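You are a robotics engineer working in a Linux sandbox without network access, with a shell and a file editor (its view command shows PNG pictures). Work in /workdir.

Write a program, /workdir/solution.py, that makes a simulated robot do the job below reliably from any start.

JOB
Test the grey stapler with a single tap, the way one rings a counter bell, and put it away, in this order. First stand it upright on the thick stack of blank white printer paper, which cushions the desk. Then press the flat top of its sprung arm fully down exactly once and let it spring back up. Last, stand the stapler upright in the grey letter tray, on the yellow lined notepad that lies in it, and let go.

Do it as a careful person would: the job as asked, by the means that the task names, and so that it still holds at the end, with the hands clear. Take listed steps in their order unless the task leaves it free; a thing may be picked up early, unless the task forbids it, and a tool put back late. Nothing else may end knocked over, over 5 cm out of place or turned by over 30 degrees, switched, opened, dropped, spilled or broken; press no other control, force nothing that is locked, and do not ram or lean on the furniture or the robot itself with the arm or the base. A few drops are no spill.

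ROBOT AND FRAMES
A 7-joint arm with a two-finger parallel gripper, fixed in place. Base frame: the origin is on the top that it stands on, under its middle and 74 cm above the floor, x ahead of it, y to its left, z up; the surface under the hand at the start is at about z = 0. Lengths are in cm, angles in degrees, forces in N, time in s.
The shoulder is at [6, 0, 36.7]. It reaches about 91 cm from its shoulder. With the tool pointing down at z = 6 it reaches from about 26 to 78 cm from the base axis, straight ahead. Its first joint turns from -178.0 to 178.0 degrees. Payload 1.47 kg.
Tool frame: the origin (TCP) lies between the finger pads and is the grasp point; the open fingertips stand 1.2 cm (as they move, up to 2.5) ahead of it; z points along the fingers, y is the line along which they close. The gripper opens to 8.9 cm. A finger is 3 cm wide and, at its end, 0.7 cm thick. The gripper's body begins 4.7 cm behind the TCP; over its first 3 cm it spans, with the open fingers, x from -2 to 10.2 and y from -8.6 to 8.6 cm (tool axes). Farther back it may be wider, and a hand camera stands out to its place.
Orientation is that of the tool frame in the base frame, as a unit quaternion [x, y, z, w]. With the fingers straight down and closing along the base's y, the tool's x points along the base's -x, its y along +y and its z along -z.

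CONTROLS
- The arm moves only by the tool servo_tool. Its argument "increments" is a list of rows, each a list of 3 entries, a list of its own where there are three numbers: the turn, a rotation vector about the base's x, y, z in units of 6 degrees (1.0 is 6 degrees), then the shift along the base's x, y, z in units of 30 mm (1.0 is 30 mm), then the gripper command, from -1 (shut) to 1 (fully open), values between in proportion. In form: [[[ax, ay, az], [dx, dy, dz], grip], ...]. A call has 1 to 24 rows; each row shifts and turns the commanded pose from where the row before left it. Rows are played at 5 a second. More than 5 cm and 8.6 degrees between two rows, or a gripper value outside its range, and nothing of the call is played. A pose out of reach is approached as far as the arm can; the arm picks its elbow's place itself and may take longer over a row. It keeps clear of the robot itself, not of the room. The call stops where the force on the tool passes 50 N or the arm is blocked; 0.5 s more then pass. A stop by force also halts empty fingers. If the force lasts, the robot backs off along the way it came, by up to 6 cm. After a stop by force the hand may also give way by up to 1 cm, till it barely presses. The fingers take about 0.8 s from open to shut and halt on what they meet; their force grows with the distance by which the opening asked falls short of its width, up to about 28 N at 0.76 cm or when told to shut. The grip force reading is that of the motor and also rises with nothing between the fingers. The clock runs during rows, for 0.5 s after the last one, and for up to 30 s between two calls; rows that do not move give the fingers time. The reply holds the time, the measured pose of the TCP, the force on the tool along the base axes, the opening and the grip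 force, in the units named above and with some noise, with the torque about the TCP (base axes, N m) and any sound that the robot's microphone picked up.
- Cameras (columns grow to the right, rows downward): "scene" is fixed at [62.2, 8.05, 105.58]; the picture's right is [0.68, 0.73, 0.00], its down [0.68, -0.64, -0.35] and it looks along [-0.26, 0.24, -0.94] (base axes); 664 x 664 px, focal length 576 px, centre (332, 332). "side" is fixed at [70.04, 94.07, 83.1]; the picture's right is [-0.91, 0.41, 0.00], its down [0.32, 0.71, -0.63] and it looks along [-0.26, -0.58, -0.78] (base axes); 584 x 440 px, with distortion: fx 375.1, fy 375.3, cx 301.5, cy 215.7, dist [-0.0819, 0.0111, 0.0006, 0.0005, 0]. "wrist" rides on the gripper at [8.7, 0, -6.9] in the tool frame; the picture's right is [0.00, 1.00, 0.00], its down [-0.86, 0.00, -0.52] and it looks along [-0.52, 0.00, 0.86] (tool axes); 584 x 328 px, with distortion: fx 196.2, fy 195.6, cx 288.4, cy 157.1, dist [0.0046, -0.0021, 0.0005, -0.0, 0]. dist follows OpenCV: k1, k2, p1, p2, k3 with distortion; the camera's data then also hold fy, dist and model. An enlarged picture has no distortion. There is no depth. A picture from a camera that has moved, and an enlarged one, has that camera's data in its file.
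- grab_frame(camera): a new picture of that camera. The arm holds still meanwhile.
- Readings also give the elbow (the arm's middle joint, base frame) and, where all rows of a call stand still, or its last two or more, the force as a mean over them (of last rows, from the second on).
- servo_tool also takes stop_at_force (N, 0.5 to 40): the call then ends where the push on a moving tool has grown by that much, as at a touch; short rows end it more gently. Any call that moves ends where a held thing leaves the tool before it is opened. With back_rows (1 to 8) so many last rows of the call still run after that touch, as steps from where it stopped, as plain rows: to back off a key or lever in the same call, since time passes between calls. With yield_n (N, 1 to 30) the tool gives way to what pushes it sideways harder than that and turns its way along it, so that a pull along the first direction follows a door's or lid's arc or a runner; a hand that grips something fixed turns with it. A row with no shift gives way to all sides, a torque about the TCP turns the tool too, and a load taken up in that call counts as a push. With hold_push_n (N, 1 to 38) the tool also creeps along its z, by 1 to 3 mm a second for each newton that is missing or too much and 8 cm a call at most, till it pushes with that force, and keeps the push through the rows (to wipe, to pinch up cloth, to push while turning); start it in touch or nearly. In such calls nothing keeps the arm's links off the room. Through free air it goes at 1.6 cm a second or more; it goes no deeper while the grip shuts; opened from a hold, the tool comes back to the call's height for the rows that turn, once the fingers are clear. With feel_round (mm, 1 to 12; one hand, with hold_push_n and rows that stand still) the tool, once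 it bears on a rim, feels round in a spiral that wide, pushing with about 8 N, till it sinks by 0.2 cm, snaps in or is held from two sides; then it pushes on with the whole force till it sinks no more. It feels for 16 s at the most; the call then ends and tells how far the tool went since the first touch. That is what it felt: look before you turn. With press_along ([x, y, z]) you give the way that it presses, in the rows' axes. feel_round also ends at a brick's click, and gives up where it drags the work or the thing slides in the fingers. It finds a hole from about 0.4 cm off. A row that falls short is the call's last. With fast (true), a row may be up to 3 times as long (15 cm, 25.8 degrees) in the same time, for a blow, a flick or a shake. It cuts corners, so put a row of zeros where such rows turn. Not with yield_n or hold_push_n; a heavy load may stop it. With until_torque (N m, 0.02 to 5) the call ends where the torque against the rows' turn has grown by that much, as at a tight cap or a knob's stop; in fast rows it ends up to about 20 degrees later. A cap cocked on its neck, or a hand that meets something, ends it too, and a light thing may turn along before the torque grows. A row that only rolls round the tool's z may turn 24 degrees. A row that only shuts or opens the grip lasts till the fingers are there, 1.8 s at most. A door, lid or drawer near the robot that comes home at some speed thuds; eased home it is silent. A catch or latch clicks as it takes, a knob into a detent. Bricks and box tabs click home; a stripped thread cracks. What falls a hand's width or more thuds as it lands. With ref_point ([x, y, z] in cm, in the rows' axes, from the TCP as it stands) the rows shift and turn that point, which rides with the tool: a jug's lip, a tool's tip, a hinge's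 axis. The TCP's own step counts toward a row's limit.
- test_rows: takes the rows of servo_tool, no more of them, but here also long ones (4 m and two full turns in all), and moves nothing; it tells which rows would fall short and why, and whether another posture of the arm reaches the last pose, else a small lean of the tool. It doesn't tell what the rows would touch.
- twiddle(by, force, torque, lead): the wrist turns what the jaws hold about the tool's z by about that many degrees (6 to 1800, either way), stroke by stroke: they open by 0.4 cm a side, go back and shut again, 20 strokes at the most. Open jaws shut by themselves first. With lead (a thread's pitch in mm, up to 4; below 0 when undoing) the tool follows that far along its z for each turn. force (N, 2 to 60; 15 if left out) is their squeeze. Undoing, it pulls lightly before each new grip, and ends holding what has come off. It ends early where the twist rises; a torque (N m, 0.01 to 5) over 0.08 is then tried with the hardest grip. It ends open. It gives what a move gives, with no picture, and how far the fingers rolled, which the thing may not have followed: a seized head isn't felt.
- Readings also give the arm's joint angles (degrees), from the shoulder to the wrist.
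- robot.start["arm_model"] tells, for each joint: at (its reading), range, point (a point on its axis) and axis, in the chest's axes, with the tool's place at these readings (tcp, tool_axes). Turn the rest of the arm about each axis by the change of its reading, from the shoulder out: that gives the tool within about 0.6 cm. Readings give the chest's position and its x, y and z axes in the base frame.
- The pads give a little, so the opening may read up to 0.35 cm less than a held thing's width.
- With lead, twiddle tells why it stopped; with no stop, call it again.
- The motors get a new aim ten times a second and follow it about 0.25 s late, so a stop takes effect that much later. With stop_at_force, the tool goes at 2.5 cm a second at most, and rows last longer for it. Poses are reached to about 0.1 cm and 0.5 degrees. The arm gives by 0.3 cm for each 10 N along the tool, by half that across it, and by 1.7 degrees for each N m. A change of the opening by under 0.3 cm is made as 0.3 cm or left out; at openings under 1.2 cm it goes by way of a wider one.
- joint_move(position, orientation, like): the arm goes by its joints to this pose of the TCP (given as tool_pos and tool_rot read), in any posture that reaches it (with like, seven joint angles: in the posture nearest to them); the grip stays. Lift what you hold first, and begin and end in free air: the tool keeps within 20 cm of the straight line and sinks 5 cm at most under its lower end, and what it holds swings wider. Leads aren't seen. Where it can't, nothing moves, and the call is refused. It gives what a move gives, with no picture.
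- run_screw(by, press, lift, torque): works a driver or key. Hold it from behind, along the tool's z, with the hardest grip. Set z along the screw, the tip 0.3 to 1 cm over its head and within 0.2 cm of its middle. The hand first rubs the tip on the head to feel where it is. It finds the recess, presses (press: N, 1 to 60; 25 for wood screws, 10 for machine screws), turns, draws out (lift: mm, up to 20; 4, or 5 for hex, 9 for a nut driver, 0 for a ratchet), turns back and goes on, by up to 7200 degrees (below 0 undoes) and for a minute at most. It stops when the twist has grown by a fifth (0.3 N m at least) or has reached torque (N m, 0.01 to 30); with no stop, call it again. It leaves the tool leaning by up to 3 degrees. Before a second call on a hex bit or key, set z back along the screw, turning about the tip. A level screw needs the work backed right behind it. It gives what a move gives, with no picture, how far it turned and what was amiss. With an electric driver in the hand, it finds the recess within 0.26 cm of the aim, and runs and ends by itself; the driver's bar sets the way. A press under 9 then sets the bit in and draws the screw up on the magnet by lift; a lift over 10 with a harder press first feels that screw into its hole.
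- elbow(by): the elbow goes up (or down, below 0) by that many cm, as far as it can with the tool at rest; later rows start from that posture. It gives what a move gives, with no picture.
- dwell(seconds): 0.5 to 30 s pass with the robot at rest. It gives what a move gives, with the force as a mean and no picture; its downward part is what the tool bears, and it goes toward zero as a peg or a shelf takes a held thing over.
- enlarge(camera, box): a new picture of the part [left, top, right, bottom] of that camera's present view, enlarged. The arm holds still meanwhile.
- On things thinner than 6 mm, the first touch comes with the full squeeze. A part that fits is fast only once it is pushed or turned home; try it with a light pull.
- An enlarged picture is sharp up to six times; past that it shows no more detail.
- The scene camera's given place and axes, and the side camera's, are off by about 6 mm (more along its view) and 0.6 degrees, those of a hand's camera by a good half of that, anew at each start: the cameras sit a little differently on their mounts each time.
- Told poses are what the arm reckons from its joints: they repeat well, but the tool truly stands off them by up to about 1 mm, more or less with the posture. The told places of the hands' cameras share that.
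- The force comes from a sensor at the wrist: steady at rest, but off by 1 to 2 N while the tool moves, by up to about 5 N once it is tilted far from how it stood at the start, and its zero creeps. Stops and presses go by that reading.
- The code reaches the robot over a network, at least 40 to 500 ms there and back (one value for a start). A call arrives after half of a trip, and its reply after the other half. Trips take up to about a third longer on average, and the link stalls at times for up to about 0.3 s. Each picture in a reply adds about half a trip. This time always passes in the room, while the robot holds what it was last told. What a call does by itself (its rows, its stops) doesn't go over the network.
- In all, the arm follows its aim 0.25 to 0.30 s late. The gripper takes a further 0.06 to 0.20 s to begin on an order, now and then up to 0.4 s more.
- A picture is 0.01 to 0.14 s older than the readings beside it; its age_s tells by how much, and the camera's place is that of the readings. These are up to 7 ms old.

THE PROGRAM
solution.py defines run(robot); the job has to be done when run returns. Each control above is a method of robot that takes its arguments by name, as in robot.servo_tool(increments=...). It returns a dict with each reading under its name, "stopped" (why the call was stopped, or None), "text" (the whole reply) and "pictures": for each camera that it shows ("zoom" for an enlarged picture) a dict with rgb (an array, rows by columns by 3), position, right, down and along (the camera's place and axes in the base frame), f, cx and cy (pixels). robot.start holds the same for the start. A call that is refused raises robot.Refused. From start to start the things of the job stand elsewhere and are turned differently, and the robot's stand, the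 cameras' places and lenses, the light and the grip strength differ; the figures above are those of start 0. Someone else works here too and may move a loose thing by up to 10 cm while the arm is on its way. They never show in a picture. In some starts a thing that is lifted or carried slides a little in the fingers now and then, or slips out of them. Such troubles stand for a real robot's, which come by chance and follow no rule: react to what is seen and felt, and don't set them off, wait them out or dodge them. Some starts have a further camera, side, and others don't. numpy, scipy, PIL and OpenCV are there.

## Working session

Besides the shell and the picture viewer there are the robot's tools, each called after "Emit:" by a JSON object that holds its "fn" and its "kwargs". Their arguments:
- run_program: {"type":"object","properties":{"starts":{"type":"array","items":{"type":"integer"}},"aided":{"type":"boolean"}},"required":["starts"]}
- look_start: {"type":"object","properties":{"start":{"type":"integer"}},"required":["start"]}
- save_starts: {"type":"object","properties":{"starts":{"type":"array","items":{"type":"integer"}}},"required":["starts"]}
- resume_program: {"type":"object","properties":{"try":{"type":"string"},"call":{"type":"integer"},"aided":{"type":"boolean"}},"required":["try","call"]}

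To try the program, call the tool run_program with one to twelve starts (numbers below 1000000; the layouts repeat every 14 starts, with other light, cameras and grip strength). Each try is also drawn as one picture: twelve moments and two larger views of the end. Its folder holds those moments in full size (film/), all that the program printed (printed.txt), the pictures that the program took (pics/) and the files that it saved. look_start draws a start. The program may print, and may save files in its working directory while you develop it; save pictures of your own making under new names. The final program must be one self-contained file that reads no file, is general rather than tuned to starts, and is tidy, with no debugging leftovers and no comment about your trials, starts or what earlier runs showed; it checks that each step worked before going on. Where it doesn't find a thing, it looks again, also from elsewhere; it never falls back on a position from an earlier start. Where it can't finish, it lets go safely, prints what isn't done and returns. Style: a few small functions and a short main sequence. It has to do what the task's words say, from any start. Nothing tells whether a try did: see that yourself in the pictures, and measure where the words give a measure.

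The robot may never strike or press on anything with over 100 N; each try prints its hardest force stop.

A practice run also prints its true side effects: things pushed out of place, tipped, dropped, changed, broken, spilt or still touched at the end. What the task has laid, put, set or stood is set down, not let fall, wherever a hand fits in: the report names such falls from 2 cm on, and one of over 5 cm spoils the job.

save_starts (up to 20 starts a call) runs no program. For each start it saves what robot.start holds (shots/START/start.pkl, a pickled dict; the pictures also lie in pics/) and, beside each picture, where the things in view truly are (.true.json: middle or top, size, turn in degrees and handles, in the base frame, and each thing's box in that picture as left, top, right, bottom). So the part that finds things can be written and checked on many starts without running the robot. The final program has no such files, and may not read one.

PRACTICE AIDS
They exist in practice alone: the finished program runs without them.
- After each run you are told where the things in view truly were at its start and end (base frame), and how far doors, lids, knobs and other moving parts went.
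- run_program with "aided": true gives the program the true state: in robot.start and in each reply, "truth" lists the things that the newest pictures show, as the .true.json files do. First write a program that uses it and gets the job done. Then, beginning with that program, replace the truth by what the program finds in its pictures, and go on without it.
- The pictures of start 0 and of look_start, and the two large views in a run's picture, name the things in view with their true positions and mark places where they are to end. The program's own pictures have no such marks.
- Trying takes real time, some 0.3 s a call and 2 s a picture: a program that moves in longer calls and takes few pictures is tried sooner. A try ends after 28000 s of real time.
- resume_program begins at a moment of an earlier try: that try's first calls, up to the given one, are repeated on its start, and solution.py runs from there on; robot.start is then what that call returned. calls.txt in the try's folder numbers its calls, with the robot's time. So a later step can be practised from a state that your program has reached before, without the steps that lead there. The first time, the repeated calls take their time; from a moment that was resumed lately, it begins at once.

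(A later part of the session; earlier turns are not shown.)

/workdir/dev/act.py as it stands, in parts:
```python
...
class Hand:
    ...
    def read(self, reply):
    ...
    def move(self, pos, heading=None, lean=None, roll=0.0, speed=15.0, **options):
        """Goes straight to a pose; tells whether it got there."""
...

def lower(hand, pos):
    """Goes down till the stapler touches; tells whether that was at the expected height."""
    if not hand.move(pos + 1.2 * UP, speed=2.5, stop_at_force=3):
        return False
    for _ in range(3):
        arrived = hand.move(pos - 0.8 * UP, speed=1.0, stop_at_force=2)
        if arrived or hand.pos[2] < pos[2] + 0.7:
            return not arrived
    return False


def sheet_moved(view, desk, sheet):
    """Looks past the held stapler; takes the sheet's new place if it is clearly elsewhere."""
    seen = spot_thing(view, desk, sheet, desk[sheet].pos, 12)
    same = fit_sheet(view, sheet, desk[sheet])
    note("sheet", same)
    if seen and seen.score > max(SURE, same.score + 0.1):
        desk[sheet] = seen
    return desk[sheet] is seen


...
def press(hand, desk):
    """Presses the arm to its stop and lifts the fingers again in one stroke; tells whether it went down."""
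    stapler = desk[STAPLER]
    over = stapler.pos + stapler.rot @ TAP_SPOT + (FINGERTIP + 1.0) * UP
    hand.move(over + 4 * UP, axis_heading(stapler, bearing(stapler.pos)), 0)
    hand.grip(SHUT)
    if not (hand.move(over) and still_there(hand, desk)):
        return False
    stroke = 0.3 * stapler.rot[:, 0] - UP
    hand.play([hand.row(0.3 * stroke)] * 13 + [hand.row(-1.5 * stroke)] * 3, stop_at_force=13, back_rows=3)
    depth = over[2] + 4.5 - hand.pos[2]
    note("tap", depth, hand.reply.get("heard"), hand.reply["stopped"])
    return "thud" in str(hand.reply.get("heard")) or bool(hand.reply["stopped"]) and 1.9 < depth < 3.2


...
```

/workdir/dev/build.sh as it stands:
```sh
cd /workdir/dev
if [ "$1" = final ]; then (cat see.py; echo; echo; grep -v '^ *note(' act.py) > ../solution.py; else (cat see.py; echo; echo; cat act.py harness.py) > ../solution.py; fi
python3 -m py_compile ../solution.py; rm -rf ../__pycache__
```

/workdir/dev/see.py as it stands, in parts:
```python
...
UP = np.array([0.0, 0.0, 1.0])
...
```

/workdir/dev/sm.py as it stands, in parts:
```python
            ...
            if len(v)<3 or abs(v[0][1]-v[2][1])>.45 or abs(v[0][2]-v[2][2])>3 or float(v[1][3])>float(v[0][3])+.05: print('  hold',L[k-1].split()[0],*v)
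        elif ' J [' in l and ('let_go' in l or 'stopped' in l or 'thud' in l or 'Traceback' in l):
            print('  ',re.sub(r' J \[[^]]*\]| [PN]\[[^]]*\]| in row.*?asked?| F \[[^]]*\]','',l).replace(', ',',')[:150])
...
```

Emit:
{"fn": "run_program", "kwargs": {"starts": [14,22,23,24,25,26,27], "aided": true}}

```text
start 14: the program ran to its end; ended at 115 s after 87 calls; force stops 0; side effects: none; picture: runs/013_start14/film.png
truly, at the start (base frame, cm): stapler middle [33.6, 22.4, 1.6], turned 55.0 degrees; printer paper stack middle [46.8, 39.2, 0.6], turned -120.0 degrees; stapler arm middle [33.7, 22.5, 4.1], turned to -0.0 degrees (shut 0.0, open 9.0); letter tray top [67.2, 53.0, 0.4], turned -135.0 degrees
truly, at the end (base frame, cm): stapler middle [65.7, 53.9, 2.8], turned 48.0 degrees; printer paper stack middle [46.8, 39.2, 0.6], turned -120.0 degrees; stapler arm middle [65.8, 54.0, 5.3], turned to -0.0 degrees (shut 0.0, open 9.0); letter tray top [67.2, 53.1, 0.4], turned -135.0 degrees; letter tray middle [67.2, 53.1, 3.3], turned -135.0 degrees; notepad middle [66.5, 53.8, 0.8], turned -132.0 degrees; calculator middle [93.0, 54.8, 1.0], turned -127.0 degrees; control key middle [57.4, 14.8, 0.6], slid to -0.0 (shut 0.0, open 0.1); function key middle [56.1, 13.2, 0.6], slid to -0.0 (shut 0.0, open 0.1); left shift key middle [58.3, 12.9, 0.7], slid to -0.0 (shut 0.0, open 0.1); sticky notes middle [95.5, 41.0, 0.5], turned -140.0 degrees; caps lock key middle [60.0, 12.0, 0.8], slid to -0.0 (shut 0.0, open 0.1); tab key middle [61.6, 11.0, 0.9], slid to -0.0 (shut 0.0, open 0.1); letter z key middle [56.3, 10.5, 0.7], slid to -0.0 (shut 0.0, open 0.1); grave key middle [63.4, 10.1, 1.0], slid to -0.0 (shut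 0.0, open 0.1); letter a key middle [58.4, 10.0, 0.8], slid to -0.0 (shut 0.0, open 0.1)
truly, parts that move: stapler arm turns from 0 (shut) to 9 (open) degrees: -0 at the start, -0 to -0 on the way, -0 at the end; control key slides from 0 (shut) to 1 (open) mm: -0 at the start, -0 to -0 on the way, -0 at the end; function key slides from 0 (shut) to 1 (open) mm: -0 at the start, -0 to -0 on the way, -0 at the end; left shift key slides from 0 (shut) to 1 (open) mm: -0 at the start, -0 to -0 on the way, -0 at the end; caps lock key slides from 0 (shut) to 1 (open) mm: -0 at the start, -0 to -0 on the way, -0 at the end; tab key slides from 0 (shut) to 1 (open) mm: -0 at the start, -0 to -0 on the way, -0 at the end; letter z key slides from 0 (shut) to 1 (open) mm: -0 at the start, -0 to -0 on the way, -0 at the end; grave key slides from 0 (shut) to 1 (open) mm: -0 at the start, -0 to -0 on the way, -0 at the end

start 22: the program ran to its end; ended at 112 s after 74 calls; force stops 0; side effects: none; picture: runs/013_start22/film.png
truly, at the start (base frame, cm): stapler middle [44.6, 50.4, 1.6], turned -93.0 degrees; printer paper stack middle [54.4, 37.5, 0.6], turned -45.0 degrees; stapler arm middle [44.6, 50.3, 4.1], turned to -0.0 degrees (shut 0.0, open 9.0); letter tray top [70.7, 56.6, 0.4], turned -135.0 degrees; function key middle [59.6, 16.7, 0.6], slid to -0.0 (shut 0.0, open 0.1); booklet middle [51.3, 9.8, 0.7], its own corners [[42.0, 1.2, 0.3], [42.8, 1.0, 0.5], [47.5, 21.5, 0.1], [46.8, 21.7, 0.0]], 52% lying open; control key middle [61.0, 18.3, 0.6], slid to -0.0 (shut 0.0, open 0.1); note sheet middle [51.0, 8.3, 0.9], its own corners [[42.2, 1.8, 0.3], [55.1, -1.8, 1.2], [59.8, 14.7, 1.2], [46.9, 18.4, 0.1]], 100% lying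 open; letter z key middle [59.8, 14.0, 0.7], slid to -0.0 (shut 0.0, open 0.1); left shift key middle [61.8, 16.4, 0.7], slid to -0.0 (shut 0.0, open 0.1); letter s key middle [60.7, 12.1, 0.8], slid to -0.0 (shut 0.0, open 0.1); letter a key middle [61.9, 13.5, 0.8], slid to -0.0 (shut 0.0, open 0.1); letter d key middle [59.5, 10.6, 0.8], slid to -0.0 (shut 0.0, open 0.1); caps lock key middle [63.6, 15.5, 0.8], slid to -0.0 (shut 0.0, open 0.1); letter f key middle [58.2, 9.2, 0.8], slid to -0.0 (shut 0.0, open 0.1); letter w key middle [62.4, 11.2, 0.9], slid to -0.0 (shut 0.0, open 0.1)
truly, at the end (base frame, cm): stapler middle [67.6, 55.9, 2.8], turned -132.0 degrees; printer paper stack middle [54.4, 37.5, 0.6], turned -45.0 degrees; stapler arm middle [67.5, 55.8, 5.3], turned to -0.0 degrees (shut 0.0, open 9.0); letter tray top [70.7, 56.6, 0.4], turned -135.0 degrees; letter tray middle [70.7, 56.6, 3.3], turned -135.0 degrees; notepad middle [70.0, 57.3, 0.8], turned -132.0 degrees; control key middle [61.0, 18.3, 0.6], slid to -0.0 (shut 0.0, open 0.1); calculator middle [96.5, 58.4, 1.0], turned -127.0 degrees; function key middle [59.6, 16.7, 0.6], slid to -0.0 (shut 0.0, open 0.1); left shift key middle [61.8, 16.4, 0.7], slid to -0.0 (shut 0.0, open 0.1); caps lock key middle [63.6, 15.5, 0.8], slid to -0.0 (shut 0.0, open 0.1); sticky notes middle [99.0, 44.6, 0.5], turned -140.0 degrees; tab key middle [65.2, 14.5, 0.9], slid to -0.0 (shut 0.0, open 0.1); letter z key middle [59.8, 14.0, 0.7], slid to -0.0 (shut 0.0, open 0.1); grave key middle [66.9, 13.7, 1.0], slid to -0.0 (shut 0.0, open 0.1); letter a key middle [61.9, 13.5, 0.8], slid to -0.0 (shut 0.0, open 0.1)
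truly, parts that move: stapler arm turns from 0 (shut) to 9 (open) degrees: -0 at the start, -0 to -0 on the way, -0 at the end; function key slides from 0 (shut) to 1 (open) mm: -0 at the start, -0 to -0 on the way, -0 at the end; control key slides from 0 (shut) to 1 (open) mm: -0 at the start, -0 to -0 on the way, -0 at the end; letter z key slides from 0 (shut) to 1 (open) mm: -0 at the start, -0 to -0 on the way, -0 at the end; left shift key slides from 0 (shut) to 1 (open) mm: -0 at the start, -0 to -0 on the way, -0 at the end; letter s key slides from 0 (shut) to 1 (open) mm: -0 at the start, -0 to -0 on the way, -0 at the end; letter a key slides from 0 (shut) to 1 (open) mm: -0 at the start, -0 to -0 on the way, -0 at the end; letter d key slides from 0 (shut) to 1 (open) mm: -0 at the start, -0 to -0 on the way, -0 at the end

start 23: the program ran to its end; ended at 98 s after 65 calls; force stops 0; side effects: none; picture: runs/013_start23/film.png
truly, at the start (base frame, cm): stapler middle [37.3, 45.4, 1.6], turned -11.0 degrees; printer paper stack middle [50.9, 33.9, 0.6], turned -45.0 degrees; stapler arm middle [37.5, 45.4, 4.1], turned to -0.0 degrees (shut 0.0, open 9.0); letter tray top [67.2, 53.0, 0.4], turned -135.0 degrees
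truly, at the end (base frame, cm): stapler middle [65.5, 54.3, 2.8], turned 48.0 degrees; printer paper stack middle [50.9, 34.0, 0.6], turned -45.0 degrees; stapler arm middle [65.6, 54.4, 5.3], turned to -0.0 degrees (shut 0.0, open 9.0); letter tray top [67.2, 53.0, 0.4], turned -135.0 degrees; letter tray middle [67.2, 53.0, 3.3], turned -135.0 degrees; notepad middle [66.5, 53.8, 0.8], turned -132.0 degrees; calculator middle [93.0, 54.8, 1.0], turned -127.0 degrees; control key middle [57.4, 14.8, 0.6], slid to -0.0 (shut 0.0, open 0.1); function key middle [56.1, 13.1, 0.6], slid to -0.0 (shut 0.0, open 0.1); left shift key middle [58.3, 12.8, 0.7], slid to -0.0 (shut 0.0, open 0.1); sticky notes middle [95.5, 41.0, 0.5], turned -140.0 degrees; caps lock key middle [60.0, 12.0, 0.8], slid to -0.0 (shut 0.0, open 0.1); tab key middle [61.6, 11.0, 0.9], slid to -0.0 (shut 0.0, open 0.1); letter z key middle [56.3, 10.5, 0.7], slid to -0.0 (shut 0.0, open 0.1); grave key middle [63.4, 10.1, 1.0], slid to -0.0 (shut 0.0, open 0.1); letter a key middle [58.4, 10.0, 0.8], slid to -0.0 (shut 0.0, open 0.1)
truly, parts that move: stapler arm turns from 0 (shut) to 9 (open) degrees: -0 at the start, -0 to 0.1 on the way, -0 at the end; control key slides from 0 (shut) to 1 (open) mm: -0 at the start, -0 to -0 on the way, -0 at the end; function key slides from 0 (shut) to 1 (open) mm: -0 at the start, -0 to -0 on the way, -0 at the end; left shift key slides from 0 (shut) to 1 (open) mm: -0 at the start, -0 to -0 on the way, -0 at the end; caps lock key slides from 0 (shut) to 1 (open) mm: -0 at the start, -0 to -0 on the way, -0 at the end; tab key slides from 0 (shut) to 1 (open) mm: -0 at the start, -0 to -0 on the way, -0 at the end; letter z key slides from 0 (shut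) to 1 (open) mm: -0 at the start, -0 to -0 on the way, -0 at the end; letter a key slides from 0 (shut) to 1 (open) mm: -0 at the start, -0 to -0 on the way, -0 at the end

start 24: the program ran to its end; ended at 108 s after 65 calls; force stops 0; side effects: none; picture: runs/013_start24/film.png
truly, at the start (base frame, cm): stapler middle [22.1, 27.3, 1.6], turned -76.0 degrees; printer paper stack middle [48.6, 28.3, 0.6], turned -140.0 degrees; stapler arm middle [22.1, 27.2, 4.1], turned to -0.0 degrees (shut 0.0, open 9.0); letter tray top [63.6, 49.5, 0.4], turned -135.0 degrees
truly, at the end (base frame, cm): stapler middle [62.4, 50.8, 2.8], turned -132.0 degrees; printer paper stack middle [48.7, 28.3, 0.6], turned -140.0 degrees; stapler arm middle [62.3, 50.7, 5.3], turned to -0.0 degrees (shut 0.0, open 9.0); letter tray top [63.6, 49.5, 0.4], turned -135.0 degrees; letter tray middle [63.6, 49.5, 3.3], turned -135.0 degrees; notepad middle [62.9, 50.2, 0.8], turned -132.0 degrees; calculator middle [89.4, 51.3, 1.0], turned -127.0 degrees; control key middle [53.9, 11.3, 0.6], slid to -0.0 (shut 0.0, open 0.1); sticky notes middle [91.9, 37.5, 0.5], turned -140.0 degrees; function key middle [52.5, 9.6, 0.6], slid to -0.0 (shut 0.0, open 0.1); left shift key middle [54.7, 9.3, 0.7], slid to -0.0 (shut 0.0, open 0.1); caps lock key middle [56.5, 8.5, 0.8], slid to -0.0 (shut 0.0, open 0.1); tab key middle [58.1, 7.4, 0.9], slid to -0.0 (shut 0.0, open 0.1); letter z key middle [52.8, 6.9, 0.7], slid to -0.0 (shut 0.0, open 0.1); grave key middle [59.9, 6.6, 1.0], slid to -0.0 (shut 0.0, open 0.1); letter a key middle [54.8, 6.5, 0.8], slid to -0.0 (shut 0.0, open 0.1)
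truly, parts that move: stapler arm turns from 0 (shut) to 9 (open) degrees: -0 at the start, -0 to -0 on the way, -0 at the end; control key slides from 0 (shut) to 1 (open) mm: -0 at the start, -0 to -0 on the way, -0 at the end; left shift key slides from 0 (shut) to 1 (open) mm: -0 at the start, -0 to -0 on the way, -0 at the end; function key slides from 0 (shut) to 1 (open) mm: -0 at the start, -0 to -0 on the way, -0 at the end; caps lock key slides from 0 (shut) to 1 (open) mm: -0 at the start, -0 to -0 on the way, -0 at the end; tab key slides from 0 (shut) to 1 (open) mm: -0 at the start, -0 to -0 on the way, -0 at the end; grave key slides from 0 (shut) to 1 (open) mm: -0 at the start, -0 to -0 on the way, -0 at the end; letter z key slides from 0 (shut) to 1 (open) mm: -0 at the start, -0 to -0 on the way, -0 at the end

start 25: the program ran to its end; ended at 127 s after 82 calls; force stops 0; side effects: none; picture: runs/013_start25/film.png
truly, at the start (base frame, cm): stapler middle [29.8, 40.9, 1.6], turned 43.0 degrees; printer paper stack middle [37.0, 28.4, 0.6], turned 135.0 degrees; stapler arm middle [29.9, 41.0, 4.1], turned to -0.0 degrees (shut 0.0, open 9.0); letter tray top [60.1, 53.0, 0.4], turned -135.0 degrees; booklet middle [40.7, 6.3, 0.7], its own corners [[31.4, -2.3, 0.3], [32.2, -2.5, 0.5], [36.9, 17.9, 0.0], [36.2, 18.1, 0.0]], 52% lying open; note sheet middle [40.4, 4.7, 0.9], its own corners [[31.5, -1.7, 0.3], [44.5, -5.4, 1.2], [49.2, 11.1, 1.2], [36.3, 14.8, 0.1]], 100% lying open; control key middle [50.3, 14.8, 0.6], slid to -0.0 (shut 0.0, open 0.1); letter z key middle [49.2, 10.5, 0.7], slid to -0.0 (shut 0.0, open 0.1); left shift key middle [51.2, 12.9, 0.7], slid to -0.0 (shut 0.0, open 0.1); letter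 d key middle [48.9, 7.1, 0.8], slid to -0.0 (shut 0.0, open 0.1); letter s key middle [50.1, 8.5, 0.8], slid to -0.0 (shut 0.0, open 0.1); letter f key middle [47.6, 5.6, 0.8], slid to -0.0 (shut 0.0, open 0.1); letter a key middle [51.3, 10.0, 0.8], slid to -0.0 (shut 0.0, open 0.1); caps lock key middle [53.0, 12.0, 0.8], slid to -0.0 (shut 0.0, open 0.1)
truly, at the end (base frame, cm): stapler middle [58.9, 54.4, 2.8], turned 48.0 degrees; printer paper stack middle [37.0, 28.4, 0.6], turned 135.0 degrees; stapler arm middle [59.0, 54.5, 5.3], turned to -0.0 degrees (shut 0.0, open 9.0); letter tray top [60.1, 53.1, 0.4], turned -135.0 degrees; letter tray middle [60.1, 53.1, 3.3], turned -135.0 degrees; notepad middle [59.4, 53.8, 0.8], turned -132.0 degrees; calculator middle [85.9, 54.8, 1.0], turned -127.0 degrees; control key middle [50.3, 14.8, 0.6], slid to -0.0 (shut 0.0, open 0.1); sticky notes middle [88.4, 41.0, 0.5], turned -140.0 degrees; left shift key middle [51.2, 12.9, 0.7], slid to -0.0 (shut 0.0, open 0.1); caps lock key middle [53.0, 12.0, 0.8], slid to -0.0 (shut 0.0, open 0.1); tab key middle [54.6, 11.0, 0.9], slid to -0.0 (shut 0.0, open 0.1); grave key middle [56.3, 10.1, 1.0], slid to -0.0 (shut 0.0, open 0.1); letter z key middle [49.2, 10.5, 0.7], slid to -0.0 (shut 0.0, open 0.1); letter a key middle [51.3, 10.0, 0.8], slid to -0.0 (shut 0.0, open 0.1); laptop control key middle [78.5, 15.6, 4.9], slid to -0.0 (shut 0.0, open 0.1)
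truly, parts that move: stapler arm turns from 0 (shut) to 9 (open) degrees: -0 at the start, -0 to -0 on the way, -0 at the end; control key slides from 0 (shut) to 1 (open) mm: -0 at the start, -0 to -0 on the way, -0 at the end; letter z key slides from 0 (shut) to 1 (open) mm: -0 at the start, -0 to -0 on the way, -0 at the end; left shift key slides from 0 (shut) to 1 (open) mm: -0 at the start, -0 to -0 on the way, -0 at the end; letter d key slides from 0 (shut) to 1 (open) mm: -0 at the start, -0 to -0 on the way, -0 at the end; letter s key slides from 0 (shut) to 1 (open) mm: -0 at the start, -0 to -0 on the way, -0 at the end; letter f key slides from 0 (shut) to 1 (open) mm: -0 at the start, -0 to -0 on the way, -0 at the end; letter a key slides from 0 (shut) to 1 (open) mm: -0 at the start, -0 to -0 on the way, -0 at the end

start 26: the program ran to its end; ended at 108 s after 71 calls; force stops 0; side effects: none; picture: runs/013_start26/film.png
truly, at the start (base frame, cm): stapler middle [32.2, 40.2, 1.6], turned 11.0 degrees; printer paper stack middle [50.9, 34.0, 0.6], turned -45.0 degrees; stapler arm middle [32.3, 40.3, 4.1], turned to -0.0 degrees (shut 0.0, open 9.0); letter tray top [67.2, 53.0, 0.4], turned -135.0 degrees; control key middle [57.4, 14.8, 0.6], slid to -0.0 (shut 0.0, open 0.1); function key middle [56.1, 13.2, 0.6], slid to -0.0 (shut 0.0, open 0.1); left shift key middle [58.3, 12.9, 0.7], slid to -0.0 (shut 0.0, open 0.1); letter z key middle [56.3, 10.5, 0.7], slid to -0.0 (shut 0.0, open 0.1); caps lock key middle [60.0, 12.0, 0.8], slid to -0.0 (shut 0.0, open 0.1); booklet middle [47.8, 6.3, 0.7], its own corners [[38.5, -2.3, 0.3], [39.3, -2.5, 0.5], [44.0, 17.9, 0.1], [43.3, 18.1, 0.0]], 52% lying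 open; letter a key middle [58.4, 10.0, 0.8], slid to -0.0 (shut 0.0, open 0.1); letter s key middle [57.1, 8.5, 0.8], slid to -0.0 (shut 0.0, open 0.1); note sheet middle [47.4, 4.7, 0.9], its own corners [[38.6, -1.7, 0.3], [51.5, -5.4, 1.2], [56.3, 11.1, 1.2], [43.3, 14.8, 0.1]], 100% lying open; tab key middle [61.6, 11.0, 0.9], slid to -0.0 (shut 0.0, open 0.1); letter d key middle [55.9, 7.1, 0.8], slid to -0.0 (shut 0.0, open 0.1); letter q key middle [60.1, 9.2, 0.9], slid to -0.0 (shut 0.0, open 0.1)
truly, at the end (base frame, cm): stapler middle [65.5, 53.9, 2.8], turned 48.0 degrees; printer paper stack middle [50.9, 34.0, 0.6], turned -45.0 degrees; stapler arm middle [65.6, 54.0, 5.3], turned to -0.0 degrees (shut 0.0, open 9.0); letter tray top [67.2, 53.1, 0.4], turned -135.0 degrees; letter tray middle [67.2, 53.1, 3.3], turned -135.0 degrees; notepad middle [66.5, 53.8, 0.8], turned -132.0 degrees; calculator middle [93.0, 54.8, 1.0], turned -127.0 degrees; control key middle [57.4, 14.8, 0.6], slid to -0.0 (shut 0.0, open 0.1); function key middle [56.1, 13.2, 0.6], slid to -0.0 (shut 0.0, open 0.1); left shift key middle [58.3, 12.9, 0.7], slid to -0.0 (shut 0.0, open 0.1); sticky notes middle [95.5, 41.0, 0.5], turned -140.0 degrees; caps lock key middle [60.0, 12.0, 0.8], slid to -0.0 (shut 0.0, open 0.1); tab key middle [61.6, 11.0, 0.9], slid to -0.0 (shut 0.0, open 0.1); letter z key middle [56.3, 10.5, 0.7], slid to -0.0 (shut 0.0, open 0.1); grave key middle [63.4, 10.1, 1.0], slid to -0.0 (shut 0.0, open 0.1); letter a key middle [58.4, 10.0, 0.8], slid to -0.0 (shut 0.0, open 0.1)
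truly, parts that move: stapler arm turns from 0 (shut) to 9 (open) degrees: -0 at the start, -0 to -0 on the way, -0 at the end; control key slides from 0 (shut) to 1 (open) mm: -0 at the start, -0 to -0 on the way, -0 at the end; function key slides from 0 (shut) to 1 (open) mm: -0 at the start, -0 to -0 on the way, -0 at the end; left shift key slides from 0 (shut) to 1 (open) mm: -0 at the start, -0 to -0 on the way, -0 at the end; letter z key slides from 0 (shut) to 1 (open) mm: -0 at the start, -0 to -0 on the way, -0 at the end; caps lock key slides from 0 (shut) to 1 (open) mm: -0 at the start, -0 to -0 on the way, -0 at the end; letter a key slides from 0 (shut) to 1 (open) mm: -0 at the start, -0 to -0 on the way, -0 at the end; letter s key slides from 0 (shut) to 1 (open) mm: -0 at the start, -0 to -0 on the way, -0 at the end

start 27: the program ran to its end; ended at 121 s after 74 calls; force stops 0; side effects: none; picture: runs/013_start27/film.png
truly, at the start (base frame, cm): stapler middle [36.1, 52.9, 1.6], turned 23.0 degrees; printer paper stack middle [41.0, 37.3, 0.6], turned 138.0 degrees; stapler arm middle [36.2, 53.0, 4.1], turned to -0.0 degrees (shut 0.0, open 9.0); letter tray top [63.6, 56.6, 0.4], turned -135.0 degrees; number five key middle [53.8, 6.4, 1.0], slid to -0.0 (shut 0.0, open 0.1); f-five key middle [54.4, 4.6, 1.1], slid to -0.0 (shut 0.0, open 0.1); number six key middle [52.6, 4.9, 1.0], slid to -0.0 (shut 0.0, open 0.1); f-four key middle [55.6, 6.1, 1.1], slid to -0.0 (shut 0.0, open 0.1); f-six key middle [53.1, 3.2, 1.1], slid to -0.0 (shut 0.0, open 0.1); letter t key middle [51.7, 6.8, 0.9], slid to -0.0 (shut 0.0, open 0.1); number four key middle [55.0, 7.8, 1.0], slid to -0.0 (shut 0.0, open 0.1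); letter r key middle [52.9, 8.3, 0.9], slid to -0.0 (shut 0.0, open 0.1); number seven key middle [51.4, 3.4, 1.0], slid to -0.0 (shut 0.0, open 0.1); letter y key middle [50.5, 5.4, 0.9], slid to -0.0 (shut 0.0, open 0.1); f-three key middle [56.8, 7.6, 1.1], slid to -0.0 (shut 0.0, open 0.1); f-seven key middle [51.9, 1.7, 1.1], slid to -0.0 (shut 0.0, open 0.1)
truly, at the end (base frame, cm): stapler middle [61.8, 57.2, 2.8], turned 48.0 degrees; printer paper stack middle [41.0, 37.4, 0.6], turned 138.0 degrees; stapler arm middle [61.9, 57.3, 5.3], turned to -0.0 degrees (shut 0.0, open 9.0); letter tray top [63.6, 56.6, 0.4], turned -135.0 degrees; letter tray middle [63.6, 56.6, 3.3], turned -135.0 degrees; notepad middle [62.9, 57.3, 0.8], turned -132.0 degrees; control key middle [53.9, 18.3, 0.6], slid to -0.0 (shut 0.0, open 0.1); calculator middle [89.4, 58.4, 1.0], turned -127.0 degrees; function key middle [52.5, 16.7, 0.6], slid to -0.0 (shut 0.0, open 0.1); left shift key middle [54.7, 16.4, 0.7], slid to -0.0 (shut 0.0, open 0.1); sticky notes middle [91.9, 44.6, 0.5], turned -140.0 degrees; caps lock key middle [56.5, 15.5, 0.8], slid to -0.0 (shut 0.0, open 0.1); tab key middle [58.1, 14.5, 0.9], slid to -0.0 (shut 0.0, open 0.1); letter z key middle [52.8, 14.0, 0.7], slid to -0.0 (shut 0.0, open 0.1); grave key middle [59.9, 13.7, 1.0], slid to -0.0 (shut 0.0, open 0.1); letter a key middle [54.8, 13.5, 0.8], slid to -0.0 (shut 0.0, open 0.1)
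truly, parts that move: stapler arm turns from 0 (shut) to 9 (open) degrees: -0 at the start, -0 to 0.7 on the way, -0 at the end; number five key slides from 0 (shut) to 1 (open) mm: -0 at the start, -0 to -0 on the way, -0 at the end; f-five key slides from 0 (shut) to 1 (open) mm: -0 at the start, -0 to -0 on the way, -0 at the end; number six key slides from 0 (shut) to 1 (open) mm: -0 at the start, -0 to -0 on the way, -0 at the end; f-four key slides from 0 (shut) to 1 (open) mm: -0 at the start, -0 to -0 on the way, -0 at the end; f-six key slides from 0 (shut) to 1 (open) mm: -0 at the start, -0 to -0 on the way, -0 at the end; letter t key slides from 0 (shut) to 1 (open) mm: -0 at the start, -0 to -0 on the way, -0 at the end; number four key slides from 0 (shut) to 1 (open) mm: -0 at the start, -0 to -0 on the way, -0 at the end
```

```bash
cd /workdir/dev; python3 sm.py 013; grep -h '# tap' ../runs/013*/log.txt
```

```text
== 013_start14 138 
  |j3|max 37 j6 8 j7 76
  still 0.69 0.61 0.49 0.68 0.56 | sheet 0.61 0.65 0.42 0.58 0.44 | tap ['2.33 thud No']
  hold 28 (-0.1, 4.3, -1, '0.57') (-0.5, 4.6, 5, '0.64') (-0.3, 4.5, 4, '0.00')
   30 deliver>lower>move 39.5 [47.0,39.2,6.2] h-5 l-0 r-0 g 3.51 S[46.7,39.3,3.4] y-5 t5 arm -0.0 stopped 
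   31 deliver>lower>move 40.5 [47.0,39.3,6.2] h-5 l-0 r-0 g 3.51 S[46.7,39.3,3.4] y-6 t5 arm -0.0 stopped 
   32 deliver>lower>move 41.8 [47.0,39.3,6.3] h-5 l-0 r-0 g 3.51 S[46.7,39.3,3.4] y-5 t5 arm -0.0 stopped 
  hold 34 (-0.0, 4.3, -1, '0.56') (-0.5, 4.6, 4, '0.64') (-0.3, 4.5, 4, '0.00')
   40 deliver>lower>move 49.9 [47.0,39.2,5.7] h-5 l4 r-0 g 3.51 S[47.0,39.2,2.8] y-5 t0 arm -0.0 stopped in row 10: the force on the tool changed by as m
   51 tap>press 67.0 [43.7,39.8,12.6] h-6 l0 r-0 g 0.0 S[47.0,39.2,2.8] y-5 t0 arm -0.0  thud
   69 deliver>lower>move 95.2 [65.1,53.4,6.3] h48 l28 r-0 g 3.51 S[65.6,53.7,3.2] y47 t3 arm -0.0 stopped 
   70 deliver>lower>move 96.5 [65.1,53.4,6.3] h48 l28 r-0 g 3.51 S[65.6,53.8,3.2] y47 t3 arm -0.0 stopped 
   71 deliver>lower>move 97.7 [65.1,53.4,6.3] h48 l28 r-0 g 3.51 S[65.6,53.8,3.2] y47 t3 arm -0.0 stopped 
  hold 73 (-1.4, 4.3, 28, '0.53') (-1.7, 4.3, 35, '0.59') (-1.7, 4.5, 31, '0.00')
   75 deliver>lower>move 102.0 [65.2,53.4,6.4] h48 l27 r-0 g 3.51 S[65.7,53.8,3.2] y47 t3 arm -0.0 stopped 
   76 deliver>lower>move 103.1 [65.2,53.4,6.4] h48 l27 r-0 g 3.51 S[65.7,53.7,3.2] y47 t3 arm -0.0 stopped 
   77 deliver>lower>move 104.3 [65.2,53.4,6.4] h48 l27 r-0 g 3.51 S[65.7,53.8,3.2] y47 t3 arm -0.0 stopped 
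  hold 79 (-1.4, 4.3, 28, '0.47') (-1.6, 4.5, 28, '0.58') (-1.7, 4.4, 31, '0.00')
   81 deliver>lower>move 108.8 [65.2,53.5,6.3] h48 l28 r-0 g 3.51 S[65.8,53.9,3.2] y48 t3 arm -0.0 stopped 
== 013_start22 119 
  |j3|max 27 j6 -36 j7 19
  still 0.68 0.62 0.62 0.67 0.54 | sheet 0.67 0.50 | tap ['2.5099999999']
   39 deliver>lower>move 58.0 [54.6,37.6,5.4] h42 l0 r0 g 3.53 S[54.6,37.6,2.8] y-138 t0 arm -0.0 stopped 
   50 tap>press 75.1 [57.2,40.1,12.4] h42 l0 r0 g 0.0 S[54.5,37.6,2.8] y-138 t0 arm -0.0  thud
  hold 66 (-1.4, 4.1, -42, '0.49') (-1.7, 3.9, -42, '0.55') (-1.6, 4.0, -41, '0.00')
   68 deliver>lower>move 104.8 [66.6,54.8,5.2] h48 l42 r-0 g 3.53 S[67.6,55.9,2.8] y-132 t0 arm -0.0 stopped 
== 013_start23 105 
  |j3|max 8 j6 -15 j7 62
  still 0.74 0.64 0.44 0.66 0.59 | sheet 0.51 0.57 | tap ['2.34 thud No']
   30 deliver>lower>move 45.5 [50.7,34.1,5.4] h42 l-0 r0 g 3.52 S[50.7,34.1,2.8] y42 t0 arm -0.0 stopped 
   41 tap>press 61.5 [48.2,32.0,12.6] h42 l0 r-0 g 0.0 S[50.7,34.1,2.8] y42 t0 arm -0.0  thud
   59 deliver>lower>move 90.8 [65.0,53.6,5.5] h47 l27 r0 g 3.52 S[65.5,54.3,2.8] y48 t0 arm -0.0 stopped 
== 013_start24 105 
  |j3|max 14 j6 2 j7 97
  still 0.62 0.48 0.63 0.68 0.60 | sheet 0.50 0.48 | tap ['2.3799999999']
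   30 deliver>lower>move 47.1 [48.6,28.4,5.8] h106 l-0 r-0 g 3.52 S[48.5,28.5,3.0] y-74 t2 arm -0.0 stopped 
   41 tap>press 67.2 [47.8,32.2,12.5] h106 l-0 r-0 g 0.0 S[48.6,28.6,2.8] y-75 t0 arm -0.0  thud
   59 deliver>lower>move 100.8 [62.2,50.3,5.3] h48 l15 r0 g 3.52 S[62.4,50.7,2.8] y-132 t1 arm -0.0 stopped 
== 013_start25 130 
  |j3|max 49 j6 -9 j7 17
  still 0.74 0.64 0.46 0.70 0.59 | sheet 0.54 0.56 | tap ['2.2900000000']
   43 deliver>lower>move 68.7 [37.1,28.4,5.4] h45 l0 r-0 g 3.48 S[37.1,28.4,2.8] y45 t0 arm -0.0 stopped 
   54 tap>press 84.4 [34.6,26.0,12.6] h46 l-0 r0 g 0.0 S[37.1,28.4,2.8] y45 t0 arm -0.0  thud
   76 deliver>lower>move 119.6 [58.6,53.9,5.4] h48 l14 r-0 g 3.51 S[59.0,54.4,2.8] y48 t0 arm -0.0 stopped 
== 013_start26 114 
  |j3|max 18 j6 -18 j7 50
  still 0.73 0.63 0.46 0.65 0.60 | sheet 0.64 0.46 0.59 | tap ['2.2000000000']
   30 deliver>lower>move 46.3 [51.0,34.1,5.4] h42 l-0 r-0 g 3.51 S[50.9,34.1,2.8] y42 t0 arm -0.0 stopped 
   41 tap>press 62.4 [48.5,32.1,12.7] h41 l0 r-0 g 0.0 S[50.9,34.1,2.8] y42 t0 arm -0.0  thud
   59 deliver>lower>move 92.4 [65.0,53.3,6.4] h48 l29 r-0 g 3.51 S[65.3,53.8,3.2] y48 t3 arm -0.0 stopped 
   60 deliver>lower>move 93.7 [65.0,53.3,6.4] h48 l29 r-0 g 3.51 S[65.4,53.8,3.2] y48 t3 arm -0.0 stopped 
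   61 deliver>lower>move 95.0 [65.0,53.3,6.4] h48 l29 r-0 g 3.51 S[65.4,53.8,3.2] y48 t3 arm -0.0 stopped 
  hold 63 (-1.4, 4.3, 29, '0.47') (-1.7, 4.5, 30, '0.58') (-1.8, 4.4, 33, '0.00')
   65 deliver>lower>move 100.2 [65.2,53.5,6.4] h48 l29 r0 g 3.51 S[65.6,53.9,3.2] y48 t3 arm -0.0 stopped 
== 013_start27 117 
  |j3|max 20 j6 -23 j7 44
  still 0.74 0.65 0.47 0.69 0.61 | sheet 0.68 0.48 | tap ['2.34 thud No']
   33 deliver>lower>move 59.0 [41.1,37.6,5.4] h46 l0 r0 g 3.51 S[41.1,37.4,2.8] y46 t1 arm -0.0 stopped 
   44 tap>press 75.5 [38.7,35.0,12.6] h46 l0 r-0 g 0.0 S[41.1,37.4,2.8] y46 t0 arm -0.0  thud
  hold 58 (-1.0, 4.2, 27, '0.25') (-2.1, 5.6, 30, '0.58') (-2.2, 5.9, 28, '0.00')
   68 deliver>lower>move 113.5 [61.2,56.5,7.6] h48 l30 r0 g 3.55 S[61.8,57.3,3.0] y48 t2 arm 0.7 stopped 
  # tap 2.33 thud None
  # tap 2.509999999999998 thud None
  # tap 2.34 thud None
  # tap 2.379999999999999 thud None
  # tap 2.290000000000001 thud None
  # tap 2.200000000000001 thud None
  # tap 2.34 thud None
```

```bash
cd /workdir/dev; python3 - <<'E'
s=open('act.py').read()
s=s.replace('''or bool(hand.reply["stopped"]) and 1.9 < depth < 3.2''','''or 1.9 < depth < 3.2''')
old=s[s.index('def lower(hand, pos):'):s.index('def sheet_moved')]
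new='''def lower(hand, pos):
    """Goes down till the stapler touches, twice if that comes early; tells whether it rests on the sheet."""
    if not hand.move(pos + 1.3 * UP, speed=2.5, stop_at_force=3):
        return False
    for _ in range(2):
        if hand.move(pos - 0.8 * UP, speed=1.0, stop_at_force=2):
            return False
        if hand.pos[2] < pos[2] + 0.5:
            break
    return True


'''
s=s.replace(old,new)
open('act.py','w').write(s)
s=open('sm.py').read()
s=s.replace("'stopped' in l or 'thud' in l","('stopped' in l and not re.search(r'lower.* t[012] arm -?0.0 stopped in',l)) or ('thud' in l and 'press' not in l)")
open('sm.py','w').write(s)
E
sh build.sh
```

```text
(no output)
```

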